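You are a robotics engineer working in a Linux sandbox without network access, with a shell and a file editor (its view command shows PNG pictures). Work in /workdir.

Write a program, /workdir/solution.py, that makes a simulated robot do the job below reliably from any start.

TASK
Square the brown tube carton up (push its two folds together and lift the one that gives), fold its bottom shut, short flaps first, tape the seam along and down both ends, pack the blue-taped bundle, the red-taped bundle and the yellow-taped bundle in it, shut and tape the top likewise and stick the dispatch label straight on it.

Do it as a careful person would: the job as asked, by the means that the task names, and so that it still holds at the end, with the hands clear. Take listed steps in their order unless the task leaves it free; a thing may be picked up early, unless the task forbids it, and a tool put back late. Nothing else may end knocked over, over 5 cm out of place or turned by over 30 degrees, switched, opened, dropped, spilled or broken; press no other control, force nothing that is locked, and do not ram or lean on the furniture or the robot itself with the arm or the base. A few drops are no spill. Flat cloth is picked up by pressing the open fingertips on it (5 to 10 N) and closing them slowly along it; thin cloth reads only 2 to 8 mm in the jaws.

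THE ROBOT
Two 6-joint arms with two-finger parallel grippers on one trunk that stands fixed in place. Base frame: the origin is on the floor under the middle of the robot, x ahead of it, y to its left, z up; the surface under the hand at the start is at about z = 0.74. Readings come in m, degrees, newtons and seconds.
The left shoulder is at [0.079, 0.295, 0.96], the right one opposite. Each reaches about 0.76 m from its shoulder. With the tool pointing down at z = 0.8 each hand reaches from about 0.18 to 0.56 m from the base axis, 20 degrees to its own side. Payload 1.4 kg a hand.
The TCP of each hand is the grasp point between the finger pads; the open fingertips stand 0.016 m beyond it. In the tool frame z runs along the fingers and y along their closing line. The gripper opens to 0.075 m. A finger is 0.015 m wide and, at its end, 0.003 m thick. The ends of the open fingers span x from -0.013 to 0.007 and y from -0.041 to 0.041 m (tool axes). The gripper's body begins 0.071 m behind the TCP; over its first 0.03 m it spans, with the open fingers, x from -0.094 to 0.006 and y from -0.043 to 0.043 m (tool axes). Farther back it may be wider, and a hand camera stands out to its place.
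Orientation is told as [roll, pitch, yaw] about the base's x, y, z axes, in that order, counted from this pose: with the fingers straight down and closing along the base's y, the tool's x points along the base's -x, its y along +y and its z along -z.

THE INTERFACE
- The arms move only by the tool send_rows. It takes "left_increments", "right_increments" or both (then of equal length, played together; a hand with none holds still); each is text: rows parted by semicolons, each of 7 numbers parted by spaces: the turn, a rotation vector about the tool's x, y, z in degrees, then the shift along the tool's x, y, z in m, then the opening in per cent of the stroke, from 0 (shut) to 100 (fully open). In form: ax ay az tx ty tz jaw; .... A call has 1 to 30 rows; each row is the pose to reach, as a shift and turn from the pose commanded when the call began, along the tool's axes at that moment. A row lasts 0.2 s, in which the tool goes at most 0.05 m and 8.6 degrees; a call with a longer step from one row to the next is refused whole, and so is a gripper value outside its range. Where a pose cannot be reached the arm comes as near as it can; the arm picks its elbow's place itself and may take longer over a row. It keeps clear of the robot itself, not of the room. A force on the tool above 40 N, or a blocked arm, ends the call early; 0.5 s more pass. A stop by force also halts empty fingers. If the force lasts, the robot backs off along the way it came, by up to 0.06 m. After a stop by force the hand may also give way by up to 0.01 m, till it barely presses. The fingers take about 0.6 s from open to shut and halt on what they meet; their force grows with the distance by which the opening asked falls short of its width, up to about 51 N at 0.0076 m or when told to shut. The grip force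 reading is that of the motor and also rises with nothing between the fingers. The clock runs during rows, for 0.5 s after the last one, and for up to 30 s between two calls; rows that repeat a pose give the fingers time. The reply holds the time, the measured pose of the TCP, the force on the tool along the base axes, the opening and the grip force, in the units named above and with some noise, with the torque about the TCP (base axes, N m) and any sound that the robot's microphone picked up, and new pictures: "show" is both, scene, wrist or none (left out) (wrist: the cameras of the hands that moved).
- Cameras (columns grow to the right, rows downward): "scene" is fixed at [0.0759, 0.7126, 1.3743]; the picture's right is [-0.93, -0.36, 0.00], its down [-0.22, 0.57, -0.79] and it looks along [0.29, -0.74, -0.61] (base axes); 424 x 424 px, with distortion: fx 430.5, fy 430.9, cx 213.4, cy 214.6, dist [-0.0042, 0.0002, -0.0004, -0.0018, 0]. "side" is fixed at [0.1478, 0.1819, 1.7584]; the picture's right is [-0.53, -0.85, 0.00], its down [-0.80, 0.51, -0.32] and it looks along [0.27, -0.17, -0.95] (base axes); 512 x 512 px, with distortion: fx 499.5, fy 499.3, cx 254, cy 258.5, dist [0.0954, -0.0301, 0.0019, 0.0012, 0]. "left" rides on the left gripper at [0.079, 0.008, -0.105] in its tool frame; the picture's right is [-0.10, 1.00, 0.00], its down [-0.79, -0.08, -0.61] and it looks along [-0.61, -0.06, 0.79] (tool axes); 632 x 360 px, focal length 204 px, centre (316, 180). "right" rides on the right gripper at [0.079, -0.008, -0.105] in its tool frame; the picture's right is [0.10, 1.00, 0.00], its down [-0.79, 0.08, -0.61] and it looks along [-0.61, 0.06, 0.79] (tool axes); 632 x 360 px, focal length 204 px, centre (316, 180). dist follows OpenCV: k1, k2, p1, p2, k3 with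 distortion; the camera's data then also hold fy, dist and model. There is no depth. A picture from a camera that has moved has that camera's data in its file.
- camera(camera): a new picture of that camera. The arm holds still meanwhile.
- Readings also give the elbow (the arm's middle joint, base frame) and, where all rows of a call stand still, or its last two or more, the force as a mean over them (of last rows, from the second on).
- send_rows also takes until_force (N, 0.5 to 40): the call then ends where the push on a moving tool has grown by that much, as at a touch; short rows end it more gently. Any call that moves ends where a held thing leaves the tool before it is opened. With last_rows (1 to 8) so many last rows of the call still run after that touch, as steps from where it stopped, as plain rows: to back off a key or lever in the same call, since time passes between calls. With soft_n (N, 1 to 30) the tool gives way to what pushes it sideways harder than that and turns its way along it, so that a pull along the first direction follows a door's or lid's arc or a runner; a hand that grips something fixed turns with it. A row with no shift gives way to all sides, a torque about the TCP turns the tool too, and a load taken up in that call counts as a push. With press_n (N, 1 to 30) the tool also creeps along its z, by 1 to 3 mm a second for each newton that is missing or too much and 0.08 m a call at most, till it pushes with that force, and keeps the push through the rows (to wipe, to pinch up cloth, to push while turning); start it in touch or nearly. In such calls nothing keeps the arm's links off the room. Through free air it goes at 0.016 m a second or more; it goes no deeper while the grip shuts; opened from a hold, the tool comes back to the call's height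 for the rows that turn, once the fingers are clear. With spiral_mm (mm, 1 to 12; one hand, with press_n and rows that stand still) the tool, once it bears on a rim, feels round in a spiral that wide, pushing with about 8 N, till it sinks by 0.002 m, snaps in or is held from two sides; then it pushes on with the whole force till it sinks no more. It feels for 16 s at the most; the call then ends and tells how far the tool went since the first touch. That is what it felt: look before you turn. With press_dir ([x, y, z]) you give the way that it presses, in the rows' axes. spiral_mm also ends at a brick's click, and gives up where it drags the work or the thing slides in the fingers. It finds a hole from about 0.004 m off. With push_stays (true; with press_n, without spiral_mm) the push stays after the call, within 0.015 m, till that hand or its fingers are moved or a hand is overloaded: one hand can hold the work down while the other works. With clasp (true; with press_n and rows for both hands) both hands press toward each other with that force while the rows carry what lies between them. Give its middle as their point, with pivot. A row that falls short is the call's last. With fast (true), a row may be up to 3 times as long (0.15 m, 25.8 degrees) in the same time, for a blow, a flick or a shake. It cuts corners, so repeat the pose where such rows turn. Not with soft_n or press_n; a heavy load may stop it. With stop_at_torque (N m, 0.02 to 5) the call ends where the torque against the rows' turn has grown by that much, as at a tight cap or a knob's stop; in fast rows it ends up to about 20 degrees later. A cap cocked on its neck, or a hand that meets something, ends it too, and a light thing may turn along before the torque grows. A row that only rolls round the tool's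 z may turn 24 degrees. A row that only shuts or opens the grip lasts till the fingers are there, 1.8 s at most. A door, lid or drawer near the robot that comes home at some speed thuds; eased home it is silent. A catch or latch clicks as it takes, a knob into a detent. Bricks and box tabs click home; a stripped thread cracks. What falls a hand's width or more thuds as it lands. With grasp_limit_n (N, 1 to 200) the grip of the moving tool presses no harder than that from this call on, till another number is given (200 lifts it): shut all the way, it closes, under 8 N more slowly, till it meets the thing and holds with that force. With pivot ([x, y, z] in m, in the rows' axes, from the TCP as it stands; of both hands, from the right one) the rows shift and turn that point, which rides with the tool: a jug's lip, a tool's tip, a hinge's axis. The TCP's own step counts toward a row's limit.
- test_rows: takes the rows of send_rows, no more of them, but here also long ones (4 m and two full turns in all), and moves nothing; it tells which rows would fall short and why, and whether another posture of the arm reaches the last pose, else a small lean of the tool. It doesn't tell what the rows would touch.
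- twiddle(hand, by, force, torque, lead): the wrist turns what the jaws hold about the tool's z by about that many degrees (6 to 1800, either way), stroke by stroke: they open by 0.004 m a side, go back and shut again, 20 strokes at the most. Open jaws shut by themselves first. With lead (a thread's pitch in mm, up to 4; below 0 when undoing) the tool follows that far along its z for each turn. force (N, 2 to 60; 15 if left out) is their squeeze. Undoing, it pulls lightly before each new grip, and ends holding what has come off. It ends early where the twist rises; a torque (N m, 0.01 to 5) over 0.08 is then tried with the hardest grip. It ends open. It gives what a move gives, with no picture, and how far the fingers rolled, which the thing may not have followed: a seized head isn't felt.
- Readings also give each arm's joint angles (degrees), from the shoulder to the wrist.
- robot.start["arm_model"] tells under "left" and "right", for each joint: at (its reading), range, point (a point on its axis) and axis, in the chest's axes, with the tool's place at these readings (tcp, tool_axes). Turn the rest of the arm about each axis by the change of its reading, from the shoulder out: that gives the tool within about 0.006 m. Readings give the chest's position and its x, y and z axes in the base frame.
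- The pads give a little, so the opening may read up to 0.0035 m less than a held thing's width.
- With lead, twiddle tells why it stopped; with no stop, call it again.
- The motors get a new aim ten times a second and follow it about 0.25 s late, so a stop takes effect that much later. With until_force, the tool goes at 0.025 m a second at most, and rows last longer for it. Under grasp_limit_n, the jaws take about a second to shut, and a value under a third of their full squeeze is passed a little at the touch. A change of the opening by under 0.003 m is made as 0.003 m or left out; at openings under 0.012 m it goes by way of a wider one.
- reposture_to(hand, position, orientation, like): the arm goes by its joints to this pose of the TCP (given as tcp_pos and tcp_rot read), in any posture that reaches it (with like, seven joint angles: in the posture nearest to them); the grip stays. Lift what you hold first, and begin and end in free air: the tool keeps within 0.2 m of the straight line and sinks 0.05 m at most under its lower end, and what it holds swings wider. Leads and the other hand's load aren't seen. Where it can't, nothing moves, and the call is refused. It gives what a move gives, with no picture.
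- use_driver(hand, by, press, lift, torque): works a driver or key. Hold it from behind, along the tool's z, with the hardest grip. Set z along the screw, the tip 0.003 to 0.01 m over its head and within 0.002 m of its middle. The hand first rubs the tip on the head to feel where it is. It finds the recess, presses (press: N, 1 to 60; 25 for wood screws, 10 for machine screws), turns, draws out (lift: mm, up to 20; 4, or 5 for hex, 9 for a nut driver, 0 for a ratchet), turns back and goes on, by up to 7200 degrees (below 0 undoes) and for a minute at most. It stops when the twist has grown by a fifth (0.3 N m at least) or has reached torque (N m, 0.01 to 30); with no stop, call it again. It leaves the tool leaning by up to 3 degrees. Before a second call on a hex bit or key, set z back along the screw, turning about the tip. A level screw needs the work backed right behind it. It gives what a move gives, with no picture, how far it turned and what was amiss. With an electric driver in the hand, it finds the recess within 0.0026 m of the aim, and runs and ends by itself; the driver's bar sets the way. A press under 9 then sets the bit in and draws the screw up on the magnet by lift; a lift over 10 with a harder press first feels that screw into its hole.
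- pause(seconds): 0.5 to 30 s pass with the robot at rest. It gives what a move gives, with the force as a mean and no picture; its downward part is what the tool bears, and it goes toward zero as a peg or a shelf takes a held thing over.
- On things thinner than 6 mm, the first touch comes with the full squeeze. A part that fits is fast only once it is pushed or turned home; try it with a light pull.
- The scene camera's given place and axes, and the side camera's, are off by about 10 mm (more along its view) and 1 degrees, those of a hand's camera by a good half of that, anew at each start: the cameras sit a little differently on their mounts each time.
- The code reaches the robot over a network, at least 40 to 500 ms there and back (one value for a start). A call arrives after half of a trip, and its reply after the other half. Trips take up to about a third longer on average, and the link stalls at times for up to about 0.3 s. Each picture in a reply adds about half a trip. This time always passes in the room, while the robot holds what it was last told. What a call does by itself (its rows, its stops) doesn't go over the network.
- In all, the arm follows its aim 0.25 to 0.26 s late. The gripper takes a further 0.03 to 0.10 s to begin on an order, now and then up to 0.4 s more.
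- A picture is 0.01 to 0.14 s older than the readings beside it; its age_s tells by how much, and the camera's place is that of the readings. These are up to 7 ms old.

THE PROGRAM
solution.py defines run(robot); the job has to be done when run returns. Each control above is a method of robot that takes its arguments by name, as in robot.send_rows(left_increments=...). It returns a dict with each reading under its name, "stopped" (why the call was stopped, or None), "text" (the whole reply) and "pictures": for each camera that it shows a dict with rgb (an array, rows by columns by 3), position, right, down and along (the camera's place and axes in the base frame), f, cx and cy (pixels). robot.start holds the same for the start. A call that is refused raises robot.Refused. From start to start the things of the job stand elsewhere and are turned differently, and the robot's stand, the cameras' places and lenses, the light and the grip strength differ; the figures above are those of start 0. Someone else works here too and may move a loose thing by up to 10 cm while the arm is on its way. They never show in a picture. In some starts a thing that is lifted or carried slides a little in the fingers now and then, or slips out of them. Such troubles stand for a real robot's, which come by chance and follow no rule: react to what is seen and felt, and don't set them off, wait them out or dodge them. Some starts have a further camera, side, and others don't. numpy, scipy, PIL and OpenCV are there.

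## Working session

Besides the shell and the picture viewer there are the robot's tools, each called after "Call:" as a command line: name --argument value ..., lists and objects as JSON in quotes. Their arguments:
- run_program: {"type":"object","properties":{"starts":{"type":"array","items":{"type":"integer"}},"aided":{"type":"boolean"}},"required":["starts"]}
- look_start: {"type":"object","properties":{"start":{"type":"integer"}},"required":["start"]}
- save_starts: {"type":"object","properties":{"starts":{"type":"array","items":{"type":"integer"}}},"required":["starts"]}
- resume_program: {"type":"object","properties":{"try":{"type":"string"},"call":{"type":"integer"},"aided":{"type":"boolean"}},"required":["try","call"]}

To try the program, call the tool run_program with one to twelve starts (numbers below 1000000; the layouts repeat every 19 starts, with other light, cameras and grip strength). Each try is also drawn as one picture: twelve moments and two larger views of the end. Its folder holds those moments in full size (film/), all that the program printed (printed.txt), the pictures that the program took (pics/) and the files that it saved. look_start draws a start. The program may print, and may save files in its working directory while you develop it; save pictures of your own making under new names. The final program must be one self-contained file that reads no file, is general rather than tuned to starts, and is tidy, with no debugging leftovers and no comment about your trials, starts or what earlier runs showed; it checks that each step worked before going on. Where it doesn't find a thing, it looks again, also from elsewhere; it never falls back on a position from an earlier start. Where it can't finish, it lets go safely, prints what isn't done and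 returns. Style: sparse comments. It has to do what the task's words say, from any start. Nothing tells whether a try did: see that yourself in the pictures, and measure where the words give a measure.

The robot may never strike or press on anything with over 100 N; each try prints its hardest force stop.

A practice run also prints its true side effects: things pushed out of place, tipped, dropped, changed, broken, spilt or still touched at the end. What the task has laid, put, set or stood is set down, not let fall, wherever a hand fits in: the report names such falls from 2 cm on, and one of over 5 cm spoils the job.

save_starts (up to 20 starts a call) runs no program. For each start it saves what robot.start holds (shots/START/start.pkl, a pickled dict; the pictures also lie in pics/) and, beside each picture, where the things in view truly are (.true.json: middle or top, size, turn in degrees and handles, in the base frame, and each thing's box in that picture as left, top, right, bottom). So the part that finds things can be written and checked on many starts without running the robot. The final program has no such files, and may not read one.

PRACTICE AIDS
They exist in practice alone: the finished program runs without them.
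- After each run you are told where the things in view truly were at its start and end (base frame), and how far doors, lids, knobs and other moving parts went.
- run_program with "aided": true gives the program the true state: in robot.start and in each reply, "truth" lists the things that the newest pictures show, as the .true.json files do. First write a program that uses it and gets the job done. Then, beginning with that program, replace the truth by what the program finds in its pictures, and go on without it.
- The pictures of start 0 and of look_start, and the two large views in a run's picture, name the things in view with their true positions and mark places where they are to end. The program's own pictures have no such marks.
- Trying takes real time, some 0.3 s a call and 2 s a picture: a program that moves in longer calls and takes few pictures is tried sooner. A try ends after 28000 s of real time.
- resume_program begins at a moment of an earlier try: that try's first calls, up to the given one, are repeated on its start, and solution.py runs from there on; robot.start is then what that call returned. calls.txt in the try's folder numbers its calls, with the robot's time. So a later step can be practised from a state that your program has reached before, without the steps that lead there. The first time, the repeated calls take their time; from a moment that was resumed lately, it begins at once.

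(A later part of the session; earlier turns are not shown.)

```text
truly, at the start (base frame, m): brown tube carton middle [0.259, -0.168, 0.742], turned -91.0 degrees; blue-taped bundle middle [0.517, -0.104, 0.758], turned -2.0 degrees; brown tube carton inside top [0.215, -0.167, 0.823], turned -91.0 degrees; red-taped bundle middle [0.27, 0.018, 0.758], turned 76.0 degrees; yellow-taped bundle middle [0.457, 0.207, 0.758], turned -115.0 degrees; dispatch label middle [0.5, -0.422, 0.815], turned -91.0 degrees; brown tube carton back top flap middle [0.348, -0.329, 0.751], turned to 0.0 degrees (shut 90.0, open 0.0); brown tube carton front top flap middle [0.351, -0.169, 0.742], turned to 0.0 degrees (shut 90.0, open 0.0); brown tube carton back wall middle [0.257, -0.328, 0.751], turned to 178.0 degrees (shut 90.0, open 0.0); brown tube carton left top flap middle [0.347, -0.129, 0.748], turned to 0.0 degrees (shut 90.0, open 0.0); brown tube carton left wall middle [0.26, -0.128, 0.748], turned to 2.0 degrees (shut 90.0, open 0.0); brown tube carton back bottom flap middle [0.166, -0.327, 0.751], turned to 0.0 degrees (shut 90.0, open 0.0); brown tube carton front bottom flap middle [0.168, -0.167, 0.742], turned to 0.0 degrees (shut 90.0, open 0.0); brown tube carton left bottom flap middle [0.172, -0.127, 0.748], turned to 0.0 degrees (shut 90.0, open 0.0); label feeder middle [0.526, -0.422, 0.777], turned -91.0 degrees; leaflet middle [0.664, -0.102, 0.873], turned -92.0 degrees
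truly, at the end (base frame, m): brown tube carton middle [0.354, -0.188, 0.792], turned 130.0 degrees; dispatch label middle [0.382, -0.162, 0.845], turned -141.0 degrees; brown tube carton front top flap middle [0.385, -0.162, 0.843], turned to 90.1 degrees (shut 90.0, open 0.0); blue tape gun middle [0.336, -0.595, 0.769], turned 4.0 degrees; brown tube carton left top flap middle [0.469, -0.197, 0.839], turned to 89.8 degrees (shut 90.0, open 0.0); label feeder middle [0.526, -0.422, 0.777], turned -91.0 degrees; brown tube carton left wall middle [0.495, -0.228, 0.792], turned to 89.8 degrees (shut 90.0, open 0.0); brown tube carton right top flap middle [0.364, -0.073, 0.839], turned to 89.9 degrees (shut 90.0, open 0.0); brown tube carton back top flap middle [0.448, -0.108, 0.843], turned to 90.1 degrees (shut 90.0, open 0.0); brown tube carton right wall middle [0.338, -0.042, 0.792], turned to 89.8 degrees (shut 90.0, open 0.0); slotted rotor middle [-0.078, 0.514, 0.785], turned 0.0 degrees; brown tube carton back wall middle [0.479, -0.082, 0.792], turned to 90.2 degrees (shut 90.0, open 0.0); nylon parts holder middle [-0.078, 0.442, 0.756], turned 180.0 degrees
truly, parts that move: brown tube carton back top flap turns from 90 (shut) to 0 (open) degrees: 0 at the start, -0.9 to 90.3 on the way, 90.1 at the end; brown tube carton front top flap turns from 90 (shut) to 0 (open) degrees: 0 at the start, -4.6 to 90.3 on the way, 90.1 at the end; brown tube carton back wall turns from 90 (shut) to 0 (open) degrees: 178 at the start, 59.8 to 178 on the way, 90.2 at the end; brown tube carton left top flap turns from 90 (shut) to 0 (open) degrees: 0 at the start, -3.4 to 102.3 on the way, 89.8 at the end; brown tube carton left wall turns from 90 (shut) to 0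 (open) degrees: 2 at the start, 2 to 120.2 on the way, 89.8 at the end; brown tube carton back bottom flap turns from 90 (shut) to 0 (open) degrees: 0 at the start, -12.9 to 90.3 on the way, 90 at the end; brown tube carton front bottom flap turns from 90 (shut) to 0 (open) degrees: 0 at the start, -1.5 to 90.3 on the way, 90 at the end; brown tube carton left bottom flap turns from 90 (shut) to 0 (open) degrees: 0 at the start, 0 to 133.5 on the way, 89.7 at the end

start 203: the program ran to its end; ended at 1264 s after 658 calls; force stops 0; side effects: none; picture: runs/159_start203/film.png
truly, at the start (base frame, m): brown tube carton middle [0.278, -0.198, 0.742], turned -98.0 degrees; blue-taped bundle middle [0.354, 0.005, 0.758], turned -93.0 degrees; brown tube carton inside top [0.234, -0.192, 0.823], turned -98.0 degrees; red-taped bundle middle [0.38, 0.065, 0.758], turned -90.0 degrees; yellow-taped bundle middle [0.433, 0.158, 0.758], turned -77.0 degrees; dispatch label middle [0.52, -0.439, 0.815], turned -74.0 degrees; brown tube carton back top flap middle [0.345, -0.37, 0.751], turned to 0.0 degrees (shut 90.0, open 0.0); brown tube carton back wall middle [0.255, -0.356, 0.751], turned to 178.0 degrees (shut 90.0, open 0.0); brown tube carton front top flap middle [0.368, -0.211, 0.742], turned to 0.0 degrees (shut 90.0, open 0.0); brown tube carton left top flap middle [0.37, -0.171, 0.748], turned to 0.0 degrees (shut 90.0, open 0.0); brown tube carton left wall middle [0.283, -0.158, 0.748], turned to 2.0 degrees (shut 90.0, open 0.0); brown tube carton back bottom flap middle [0.164, -0.343, 0.751], turned to 0.0 degrees (shut 90.0, open 0.0); brown tube carton left bottom flap middle [0.197, -0.146, 0.748], turned to 0.0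 degrees (shut 90.0, open 0.0); brown tube carton front bottom flap middle [0.187, -0.185, 0.742], turned to 0.0 degrees (shut 90.0, open 0.0); label feeder middle [0.545, -0.432, 0.777], turned -74.0 degrees; blue tape gun middle [0.343, -0.598, 0.769], turned 5.0 degrees
truly, at the end (base frame, m): brown tube carton middle [0.307, -0.251, 0.792], turned 125.0 degrees; blue-taped bundle middle [0.345, -0.236, 0.765], turned -146.0 degrees; yellow-taped bundle middle [0.385, -0.204, 0.765], turned -145.0 degrees; dispatch label middle [0.52, -0.439, 0.815], turned -74.0 degrees; brown tube carton front top flap middle [0.331, -0.234, 0.871], turned to 47.2 degrees (shut 90.0, open 0.0); brown tube carton right top flap middle [0.328, -0.138, 0.841], turned to 86.9 degrees (shut 90.0, open 0.0); brown tube carton back top flap middle [0.417, -0.175, 0.871], turned to 47.3 degrees (shut 90.0, open 0.0); brown tube carton right wall middle [0.305, -0.104, 0.792], turned to 89.9 degrees (shut 90.0, open 0.0); brown tube carton left top flap middle [0.42, -0.271, 0.841], turned to 86.9 degrees (shut 90.0, open 0.0); brown tube carton back wall middle [0.441, -0.158, 0.792], turned to 90.1 degrees (shut 90.0, open 0.0); brown tube carton front bottom flap middle [0.34, -0.228, 0.742], turned to 90.0 degrees (shut 90.0, open 0.0); brown tube carton left bottom flap middle [0.42, -0.271, 0.745], turned to 89.7 degrees (shut 90.0, open 0.0); leaflet middle [0.65, -0.122, 0.873], turned -94.0 degrees; label feeder middle [0.545, -0.432, 0.777], turned -74.0 degrees
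truly, parts that move: brown tube carton back top flap turns from 90 (shut) to 0 (open) degrees: 0 at the start, -14.8 to 85.1 on the way, 47.3 at the end; brown tube carton back wall turns from 90 (shut) to 0 (open) degrees: 178 at the start, 60.1 to 178 on the way, 90.1 at the end; brown tube carton front top flap turns from 90 (shut) to 0 (open) degrees: 0 at the start, -15 to 82.5 on the way, 47.2 at the end; brown tube carton left top flap turns from 90 (shut) to 0 (open) degrees: 0 at the start, -1.1 to 104.2 on the way, 86.9 at the end; brown tube carton left wall turns from 90 (shut) to 0 (open) degrees: 2 at the start, 2 to 119.9 on the way, 89.9 at the end; brown tube carton back bottom flap turns from 90 (shut) to 0 (open) degrees: 0 at the start, -11.6 to 90.3 on the way, 90 at the end; brown tube carton left bottom flap turns from 90 (shut) to 0 (open) degrees: 0 at the start, 0 to 133 on the way, 89.7 at the end; brown tube carton front bottom flap turns from 90 (shut) to 0 (open) degrees: 0 at the start, -0.5 to 90.3 on the way, 90 at the end
TROUBLE close there is no room for the arms

start 204: the program ran to its end; ended at 1301 s after 767 calls; force stops 0; side effects: none; picture: runs/159_start204/film.png
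truly, at the start (base frame, m): brown tube carton middle [0.292, -0.147, 0.742], turned -76.0 degrees; blue-taped bundle middle [0.398, 0.022, 0.758], turned -91.0 degrees; brown tube carton inside top [0.249, -0.158, 0.823], turned -76.0 degrees; red-taped bundle middle [0.347, 0.113, 0.758], turned -91.0 degrees; yellow-taped bundle middle [0.364, 0.231, 0.758], turned -56.0 degrees; dispatch label middle [0.584, -0.354, 0.815], turned -87.0 degrees; brown tube carton back wall middle [0.331, -0.302, 0.751], turned to 178.0 degrees (shut 90.0, open 0.0); brown tube carton front top flap middle [0.381, -0.125, 0.742], turned to 0.0 degrees (shut 90.0, open 0.0); brown tube carton left wall middle [0.282, -0.108, 0.748], turned to 2.0 degrees (shut 90.0, open 0.0); brown tube carton back top flap middle [0.42, -0.28, 0.751], turned to 0.0 degrees (shut 90.0, open 0.0); brown tube carton left top flap middle [0.367, -0.087, 0.748], turned to 0.0 degrees (shut 90.0, open 0.0); brown tube carton right wall middle [0.341, -0.342, 0.745], turned to 2.0 degrees (shut 90.0, open 0.0); brown tube carton front bottom flap middle [0.204, -0.169, 0.742], turned to 0.0 degrees (shut 90.0, open 0.0); brown tube carton back bottom flap middle [0.242, -0.325, 0.751], turned to 0.0 degrees (shut 90.0, open 0.0); brown tube carton left bottom flap middle [0.198, -0.13, 0.748], turned to 0.0 degrees (shut 90.0, open 0.0); brown tube carton right bottom flap middle [0.256, -0.363, 0.745], turned to -0.0 degrees (shut 90.0, open 0.0)
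truly, at the end (base frame, m): brown tube carton middle [0.32, -0.162, 0.792], turned 125.0 degrees; dispatch label middle [0.353, -0.139, 0.845], turned -145.0 degrees; blue tape gun middle [0.346, -0.547, 0.769], turned 6.0 degrees; brown tube carton front top flap middle [0.353, -0.139, 0.843], turned to 90.1 degrees (shut 90.0, open 0.0); brown tube carton left top flap middle [0.434, -0.181, 0.839], turned to 89.8 degrees (shut 90.0, open 0.0); brown tube carton left wall middle [0.457, -0.215, 0.792], turned to 89.9 degrees (shut 90.0, open 0.0); brown tube carton back top flap middle [0.421, -0.091, 0.843], turned to 90.1 degrees (shut 90.0, open 0.0); brown tube carton right top flap middle [0.34, -0.049, 0.839], turned to 89.8 degrees (shut 90.0, open 0.0); label feeder middle [0.61, -0.352, 0.777], turned -87.0 degrees; brown tube carton back wall middle [0.454, -0.068, 0.792], turned to 90.1 degrees (shut 90.0, open 0.0); brown tube carton right wall middle [0.317, -0.015, 0.792], turned to 89.9 degrees (shut 90.0, open 0.0); slotted rotor middle [-0.078, 0.564, 0.785], turned 0.0 degrees
truly, parts that move: brown tube carton back wall turns from 90 (shut) to 0 (open) degrees: 178 at the start, 58.8 to 178 on the way, 90.1 at the end; brown tube carton front top flap turns from 90 (shut) to 0 (open) degrees: 0 at the start, -15 to 90.3 on the way, 90.1 at the end; brown tube carton left wall turns from 90 (shut) to 0 (open) degrees: 2 at the start, 2 to 121.2 on the way, 89.9 at the end; brown tube carton back top flap turns from 90 (shut) to 0 (open) degrees: 0 at the start, -4.2 to 90.3 on the way, 90.1 at the end; brown tube carton left top flap turns from 90 (shut) to 0 (open) degrees: 0 at the start, -3.4 to 105.7 on the way, 89.8 at the end; brown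 tube carton right wall turns from 90 (shut) to 0 (open) degrees: 2 at the start, 2 to 121.2 on the way, 89.9 at the end; brown tube carton front bottom flap turns from 90 (shut) to 0 (open) degrees: 0 at the start, -1.7 to 90.3 on the way, 90 at the end; brown tube carton back bottom flap turns from 90 (shut) to 0 (open) degrees: 0 at the start, -13 to 90.3 on the way, 90 at the end
```

```bash
cd /workdir && ls && wc -l src/*.py
```

```text
__pycache__
body_rows.pkl
col.py
cr.py
crop.py
cs.py
dev
dry.py
e1.py
e2.py
ed.py
ends.py
er.py
exp
ez.py
feas.py
fing.py
fitk.py
gfit.py
gfit2.py
go.py
ins.py
last.py
lay.py
lf.py
lf0.txt
lf1.txt
lg
lib.py
mk.sh
mont.py
old
ov.py
p.py
pc.py
pics
plan.py
py
q1.py
q2.py
q3.py
reg.py
rg
rs.py
runs
shots
sm.py
solution.py
src
start0
study.py
study2.py
sv.py
t.py
t0.py
t1.py
t2.py
t3.py
t4.py
t5.py
th.py
tk.py
tl
tl.py
tm.py
tp.py
tq.py
tr.npy
tr.py
ty.py
v
walls.py
   197 src/10_geometry.py
   182 src/20_arm.py
   194 src/30_motion.py
   227 src/40_sight.py
   149 src/50_things.py
   241 src/60_looking.py
   333 src/65_planning.py
   280 src/70_opening.py
   485 src/80_closing.py
   271 src/90_packing.py
    16 src/95_run.py
  2575 total
```

```bash
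cd /workdir && ls runs | tail -30 && grep -n 'TROUBLE\|SLID \|^== ' runs/159_start199/log.txt | cut -c1-200 | head -60; echo ------; grep -n 'TROUBLE\|SLID \|^== ' runs/159_start203/log.txt | cut -c1-200 | head -60
```

```text
153_start125
153_start126
154_start124
155_start133
155_start141
155_start142
155_start143
155_start145
155_start146
155_start147
155_start152
155_start161
155_start162
155_start166
155_start181
156_start146
157_start166
158_start142
159_start133
159_start162
159_start181
159_start190
159_start193
159_start198
159_start199
159_start200
159_start201
159_start202
159_start203
159_start204
399: 444   SLID red bundle [-7.  1.  8.] w38.1 -> [  0.   7. 128.] w0.0
401: 444  TROUBLE in move: a move was cut short (stopped in row 14 (left hand): the hel
419: 467  TROUBLE in put_in: a move was cut short (stopped in row 1 (left hand): the held
532: 566  TROUBLE in trap: the flap is not in the fingers
553: 589  TROUBLE in trap: the flap is not in the fingers
574: 612  TROUBLE in trap: the flap is not in the fingers
578: 614  TROUBLE in free_hands: a move was cut short (out of reach)
619: 656  TROUBLE in trap: the flap is not in the fingers
623: 658  TROUBLE in free_hands: a move was cut short (out of reach)
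643: 680  TROUBLE in trap: the flap is not in the fingers
664: 703  TROUBLE in trap: the flap is not in the fingers
------
305: 340   SLID tape gun [ 52. -18.  -5.] w21.8 -> [ 43.  37. 120.] w0.0
306: 340  TROUBLE in move: a move was cut short (stopped in row 1 (right hand): the hel
593: 602  TROUBLE in stand_by: there is no room for the arms
615: 610  TROUBLE in stand_by: there is no room for the arms
637: 618  TROUBLE in stand_by: there is no room for the arms
659: 626  TROUBLE in stand_by: there is no room for the arms
681: 634  TROUBLE in stand_by: there is no room for the arms
703: 642  TROUBLE in stand_by: there is no room for the arms
725: 650  TROUBLE in stand_by: there is no room for the arms
747: 658  TROUBLE in stand_by: there is no room for the arms
```

```bash
cd /workdir && sed -n 285,345p runs/159_start203/log.txt | cut -c1-220; echo ...; sed -n 560,620p runs/159_start203/log.txt | cut -c1-220
```

```text
 323     true [105   0  20] h32 n[0 0] | est [106   3  14] h35 | f[-0.3 -0.7 -7.4] l[  9 -23   6] [  1.6   0.4 -14.3] r[-0.8  0.1  4.6] 
 324     true [111  -2  20] h34 n[-1 -1] | est [111   1  15] h36 | f[-0.8 -0.5 -1.9] l[  9 -23   6] [  1.6   0.4 -14.3] r[ 2.6 -1.6 -1.6] 
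 325     true [138   1  18] h31 n[-1  0] | est [136   4  15] h33 | f[-0.8 -0.4 -0.2] l[  9 -23   6] [  1.6   0.4 -14.3] r[-3.1  1.  -3.8] 
 326     true [148   0   8] h29 n[-1 -1] | est [146   4   4] h31 | f[-0.2  0.5  0.3] l[  9 -23   6] [  1.6   0.4 -14.3] r[-3.8  1.  -2.4] 
 327     true [149   2 -13] h29 n[-1 -1] | est [145   5 -15] h31 | f[-1.5 -0.9 -1.2] l[  9 -23   6] [  1.6   0.4 -14.3] r[-0.3  0.4 -2.8] 
 328     true [136   2  -8] h29 n[0 0] | est [131   4 -10] h30 | f[-3.4 -1.8 -1.6] l[  9 -23   6] [  1.6   0.4 -14.3] r[ 5.2 -1.9 -7. ] 
   <329 send_rows> heard: rip
 329     true [135   3 -11] h28 n[1 0] | est [129   5 -12] h29 | f[-7.5 -2.2 -2.1] l[  9 -23   6] [  1.5   0.4 -14.3] r[ 7.4  0.1 -2.9] 
   <330 send_rows> heard: rip
 330     true [136   2 -22] h28 n[1 0] | est [129   5 -23] h29 | f[-7.1 -1.9 -1.9] l[  9 -23   6] [  1.5   0.4 -14.3] r[ 5.2  0.7 -2.4] 
   <331 send_rows> heard: rip
 331     true [135   1 -52] h28 n[0 0] | est [129   4 -53] h29 | f[-6.7 -1.4 -1.6] l[  9 -23   6] [  1.6   0.4 -14.3] r[ 5.1 -0.4 -1.8] 
 332     true [135  -1 -52] h43 n[ 0 -1] | est [129   3 -54] h43 | f[-5.8 -1.4 -2.2] l[  9 -23   6] [  1.5   0.4 -14.3] r[ 6.3 -0.4 -6.1] 
   <333 send_rows> heard: snap
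 333     true [137   0 -51] h52 n[ 0 -1] | est [130   2 -53] h51 | f[-4.3  0.7 -0.4] l[  9 -23   6] [  1.5   0.4 -14.3] r[ 5.8 -0.5 -4.9] 
 334     true [141  -3 -54] h52 n[-1 -1] | est [140  -2 -56] h53 | f[-0.5  0.  -1. ] l[  9 -23   6] [  1.6   0.4 -14.3] r[-1.5  0.8 -3.3] 
 335     true [175   2 -44] h57 n[-1 -1] | est [172   4 -46] h58 | f[-0.   0.8 -0.4] l[  9 -23   6] [  1.6   0.4 -14.3] r[-1.7  1.2 -3.5] 
 336     L[385 -163 962.6] f[-0.2  1.1  0.8] r3 w0.0 
   <339 send_rows> heard: thud
   <340 send_rows> stopped in row 1 (right hand): the held thing left the tool; the commanded pose is now the measured one
 340   SLID tape gun [ 52. -18.  -5.] w21.8 -> [ 43.  37. 120.] w0.0
 340  TROUBLE in move: a move was cut short (stopped in row 1 (right hand): the hel
 340 FREE_HANDS   t=610
 353   locate None C(0.375 -0.182 140.3) c90 f[89 92 90 90] share [0.88, 0.48, 0.51, 0.59, 0.59, 0.74, 0.87] n 667 true(0.320 -0.249 0.871 -41.0)
 353   taped True 
 353 == job.turn_over(job.packing)
 353   plan toppling -71 [swing=35.1 left_lean=64.9 camera=-0.406 right_lean=55.1] 0.4s
 353   plan grasping 54 [facing=-0.702 lean=11.4 along=-0.00663 bend=15.1 slant=-0.183] 0.1s
 353   spot (0.359 -0.125 179.2) 35 8.6s
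 353 SLIDE (0.359 -0.125 179.2)  t=622
 353   plan sliding 33 [left_along=-0.0229 left_yaw=-111 left_lean=31.3 right_along=0.0117 right_yaw=27.3 right_lean=24.5] 0.6s
 359   inspect True C(0.375 -0.184 140.3) c88 f[89 92 90 90] share [0.94] n 663 true(0.320 -0.249 0.871 -41.0)
 360     L[287 -147 925.7] f[ 0.1 -1.  -5.8] r7 w0.0 R[417 -273 926.4] f[ 1.5  0.3 -7.4] r6 w0.0 gun(432 -730 769 19)
 361     L[269 -140 926.1] f[-1.1 -3.2 -6.2] r7 w0.0 R[443 -176 926.1] f[ 1.7  3.9 -7. ] r8 w0.0 car(349 -209 871 -10) bt3
 362     L[269 -151 972.7] f[-0.4 -0.2 -0.2] r4 w0.0 R[448 -167 972.2] f[-0.1  0.7  0.1] r3 w0.0 
 366   inspect True C(0.363 -0.124 170.9) c90 f[89 93 90 88] share [0.93] n 621 true(0.350 -0.210 0.871 -10.0)
 366   plan toppling 34 [swing=10 left_lean=59.2 camera=-0.0371 right_lean=55] 0.4s
 366   plan grasping 56 [facing=-0.828 lean=11.7 along=-0.000245 bend=15 slant=0.0115] 0.1s
 366 TOPPLE   t=651
 366   plan toppling 34 [swing=10 left_lean=59.2 camera=-0.0371 right_lean=55] 0.3s
 368     R[447 -166 972.6] f[ 0.1  0.2 -0. ] r2 w68.0 
 373   inspect True C(0.364 -0.128 169.6) c89 f[89 93 90 88] share [0.89] n 677 true(0.350 -0.210 0.871 -10.0)
 374     L[381 -42 784.5] f[-0.2 -0.8 -0.8] r3 w0.0 R[351 -215 895.2] f[ 0.6  1.3 -1.2] r2 w68.0 car(350 -212 872 -10)
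 375     L[387 -28 780.9] f[-0.4 -0.1  0.5] r2 w0.0 R[362 -149 944.6] f[ 0.6  0.8 -1.2] r4 w68.0 car(355 -156 923 -12)
 376     L[400 60 845.9] f[-0.1  0.8  0.6] r3 w0.0 
 377     R[379 -59 966.2] f[ 0.5  1.6 -1.6] r4 w68.0 car(374 -74 950 -13)
 378     L[423 189 772.1] f[ 0.3 -0.   0.2] r1 w0.0 car(399 58 905 -10) bt1
 382   inspect False L(0.400 0.069 -10.4) c90 f[0 0 0 0] share [0.57] n 532 true(0.399 0.058 0.905 -10.0)
 388   locate None L(0.392 0.061 -9.7) c90 f[-4  7  2 -2] share [0.82, 0.03] n 16 true(0.399 0.058 0.905 -10.0)
 388   plan grasping 56 [facing=-0.971 lean=11.7 along=-0.000123 bend=15 slant=-0.00389] 0.1s
 388   spot (0.389 0.016 88.7) 11 13.9s
 388 STAND right (0.389 0.016 88.7)  t=683
 388   plan standing 33 [facing=-0.982 lean=27.7 along=0.0171 bend=17.1 slant=-0.141 last=86] 1.9s
 390     R[336 -22 1026.2] f[ 0.   0.3 -0.5] r1 w44.9 
 394   inspect True L(0.395 0.061 -9.4) c90 f[-1  2  0  3] share [0.87] n 567 true(0.399 0.058 0.905 -10.0)
 395     R[362 -31 902.2] f[ 1.5  2.4 -0.9] r2 w44.9 
 396     R[366 -27 928.6] f[ 0.9  1.4 -1.5] r1 w2.7 car(401 60 911 -9) ft-8
 397     R[329 0 944.7] f[0.6 0.2 0.7] r3 w2.7 car(317 13 846 88) ft-2
 398     R[312 3 893.6] f[-0.1 -0.2 -0.3] r6 w2.7 car(315 17 795 88) ft2
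 399     R[312 3 893.3] f[-0.1 -0.2 -0.3] r2 w37.7 car(315 17 792 88)
 400     R[312 -22 933.3] f[-0.2 -0.6  2. ] r1 w37.7 
...
 589   inspect True C(0.375 -0.203 125.4) c91 f[87 31 87 28] share [0.95] n 553 true(0.307 -0.251 0.792 125.0)
 589   taped False 
 589   plan hauling 30 [lean=77.5 along=0.1] 0.2s
 589   plan hauling -0 [lean=10.9 along=0.0468] 0.2s
 589   plan hauling 9 [lean=58.7 along=0.1] 0.2s
 589   plan hauling -76 [lean=10 along=0.03] 0.2s
 589   plan taping 9 [lean=-10.7 astride_at=0.0595 astride_swing=-2.29 astride_lean=45.1 aside_at=0.009 aside_off=0.0215 aside_swing=39.7 aside_lean=52.7] 1.8s
 589   plan flattening 20 [along=0.0256 left_swing=73.5 right_swing=17.7 left_lean=35.7 right_lean=60.3] 0.3s
 589 FLATTEN   t=1013
 589   plan flattening 20 [along=0.0256 left_swing=73.5 right_swing=17.7 left_lean=35.7 right_lean=60.3] 0.3s
 590     L[333 -58 907.6] f[-1.   1.   1.1] r1 w0.0 
 596   inspect True C(0.375 -0.200 126.5) c90 f[87 34 87 28] share [0.9] n 578 true(0.307 -0.251 0.792 125.0)
 598     L[417 -138 910.6] f[-0.5  0.6  1. ] r2 w0.0 R[305 -219 910.0] f[-0.5 -0.6  0.8] r2 w0.0 bt47 ft47 lt87 rt87
 602   inspect True C(0.375 -0.201 126.5) c90 f[87 51 87 51] share [0.93] n 630 true(0.307 -0.251 0.792 125.0)
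 602   taped False 
 602   plan hauling 18 [lean=78.1 along=0.1] 0.2s
 602   plan hauling -1 [lean=10 along=0.03] 0.2s
 602   plan hauling 6 [lean=58.7 along=0.1] 0.2s
 602   plan hauling -144 [lean=10 along=0.1] 0.2s
 602   plan taping 8 [lean=-9.39 astride_at=0.0591 astride_swing=-4.23 astride_lean=43.4 aside_at=0.00713 aside_off=0.0206 aside_swing=39.6 aside_lean=50.6] 1.8s
 602   plan flattening 33 [along=0.0212 left_swing=34.6 right_swing=13.8 left_lean=51.4 right_lean=49.1] 0.3s
 602 TAPE   t=1035
 602   plan taping 3 [lean=-18 astride_at=0.0603 astride_swing=-1.83 astride_lean=44.4 aside_at=0.0126 aside_off=0.0212 aside_swing=39.4 aside_lean=46.6] 1.0s
 602   plan taping 8 [lean=-9 astride_at=0.0602 astride_swing=-3.49 astride_lean=44.3 aside_at=0.0111 aside_off=0.021 aside_swing=39.4 aside_lean=47.2] 1.0s
 602   plan taping -5 [lean=0 astride_at=0.061 astride_swing=0.871 astride_lean=41.7 aside_at=0.0146 aside_off=0.0205 aside_swing=41.7 aside_lean=41.4] 1.0s
 602   plan taping -62 [lean=10 astride_at=0.0598 astride_swing=0.135 astride_lean=39.9 aside_at=0.011 aside_off=0.0202 aside_swing=30.2 aside_lean=36] 0.9s
 602   plan wielding -53 [lean=-4.6] 0.0s
 602   spot (0.447 -0.593 44.6) -40 5.5s
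 602   spot (0.379 -0.611 28.8) 8 5.0s
 602   plan turning -40 [along=-0.07 lean=22.9] 0.2s
 602   spot (0.416 -0.650 2.0) -40 10.4s
 602 TURN_GUN (0.379 -0.611 28.8)  t=1035
 602   plan turning -40 [along=-0.07 lean=22.9] 0.2s
 602  TROUBLE in stand_by: there is no room for the arms
 602 FREE_HANDS   t=1035
 610   locate None C(0.375 -0.201 125.3) c90 f[84 51 85 45] share [0.77, 0.6, 0.6, 0.61, 0.7, 0.77, 0.71] n 500 true(0.307 -0.251 0.792 125.0)
 610   taped False 
 610   plan hauling 22 [lean=79 along=0.1] 0.2s
 610   plan hauling 4 [lean=10 along=0.0317] 0.2s
 610   plan hauling 3 [lean=61.8 along=0.1] 0.2s
 610   plan hauling -144 [lean=10 along=0.1] 0.2s
 610   plan taping 8 [lean=-10.3 astride_at=0.062 astride_swing=-4.77 astride_lean=43.9 aside_at=0.00724 aside_off=0.02 aside_swing=41.5 aside_lean=51.4] 1.7s
 610   plan flattening 29 [along=0.0301 left_swing=33.2 right_swing=19.3 left_lean=51.9 right_lean=47.3] 0.2s
 610 TAPE   t=1073
 610   plan taping 5 [lean=-18 astride_at=0.0605 astride_swing=-1.02 astride_lean=44 aside_at=0.0139 aside_off=0.0233 aside_swing=41.4 aside_lean=46.9] 0.8s
 610   plan taping 8 [lean=-9 astride_at=0.0613 astride_swing=-3.7 astride_lean=44.4 aside_at=0.0101 aside_off=0.0228 aside_swing=40.7 aside_lean=51.3] 0.8s
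 610   plan taping -3 [lean=0 astride_at=0.0616 astride_swing=1.08 astride_lean=42.3 aside_at=0.0107 aside_off=0.0209 aside_swing=44.1 aside_lean=44.2] 0.8s
 610   plan taping -58 [lean=10 astride_at=0.0598 astride_swing=-0.302 astride_lean=40.3 aside_at=0.0114 aside_off=0.0201 aside_swing=33.3 aside_lean=35.7] 0.8s
 610   plan wielding -53 [lean=-4.6] 0.0s
 610   spot (0.446 -0.591 45.7) -40 5.5s
 610   spot (0.382 -0.613 30.1) 8 5.5s
 610   plan turning -40 [along=-0.07 lean=22.9] 0.2s
 610   spot (0.424 -0.650 3.2) -40 9.7s
 610 TURN_GUN (0.382 -0.613 30.1)  t=1073
 610   plan turning -40 [along=-0.07 lean=22.9] 0.1s
 610  TROUBLE in stand_by: there is no room for the arms
 610 FREE_HANDS   t=1073
 618   locate None C(0.374 -0.202 126.1) c89 f[85 48 85 47] share [0.84, 0.58, 0.59, 0.64, 0.73, 0.85, 0.81] n 533 true(0.307 -0.251 0.792 125.0)
 618   taped False 
 618   plan hauling 22 [lean=78.9 along=0.1] 0.2s
 618   plan hauling 0 [lean=10 along=0.03] 0.2s
```

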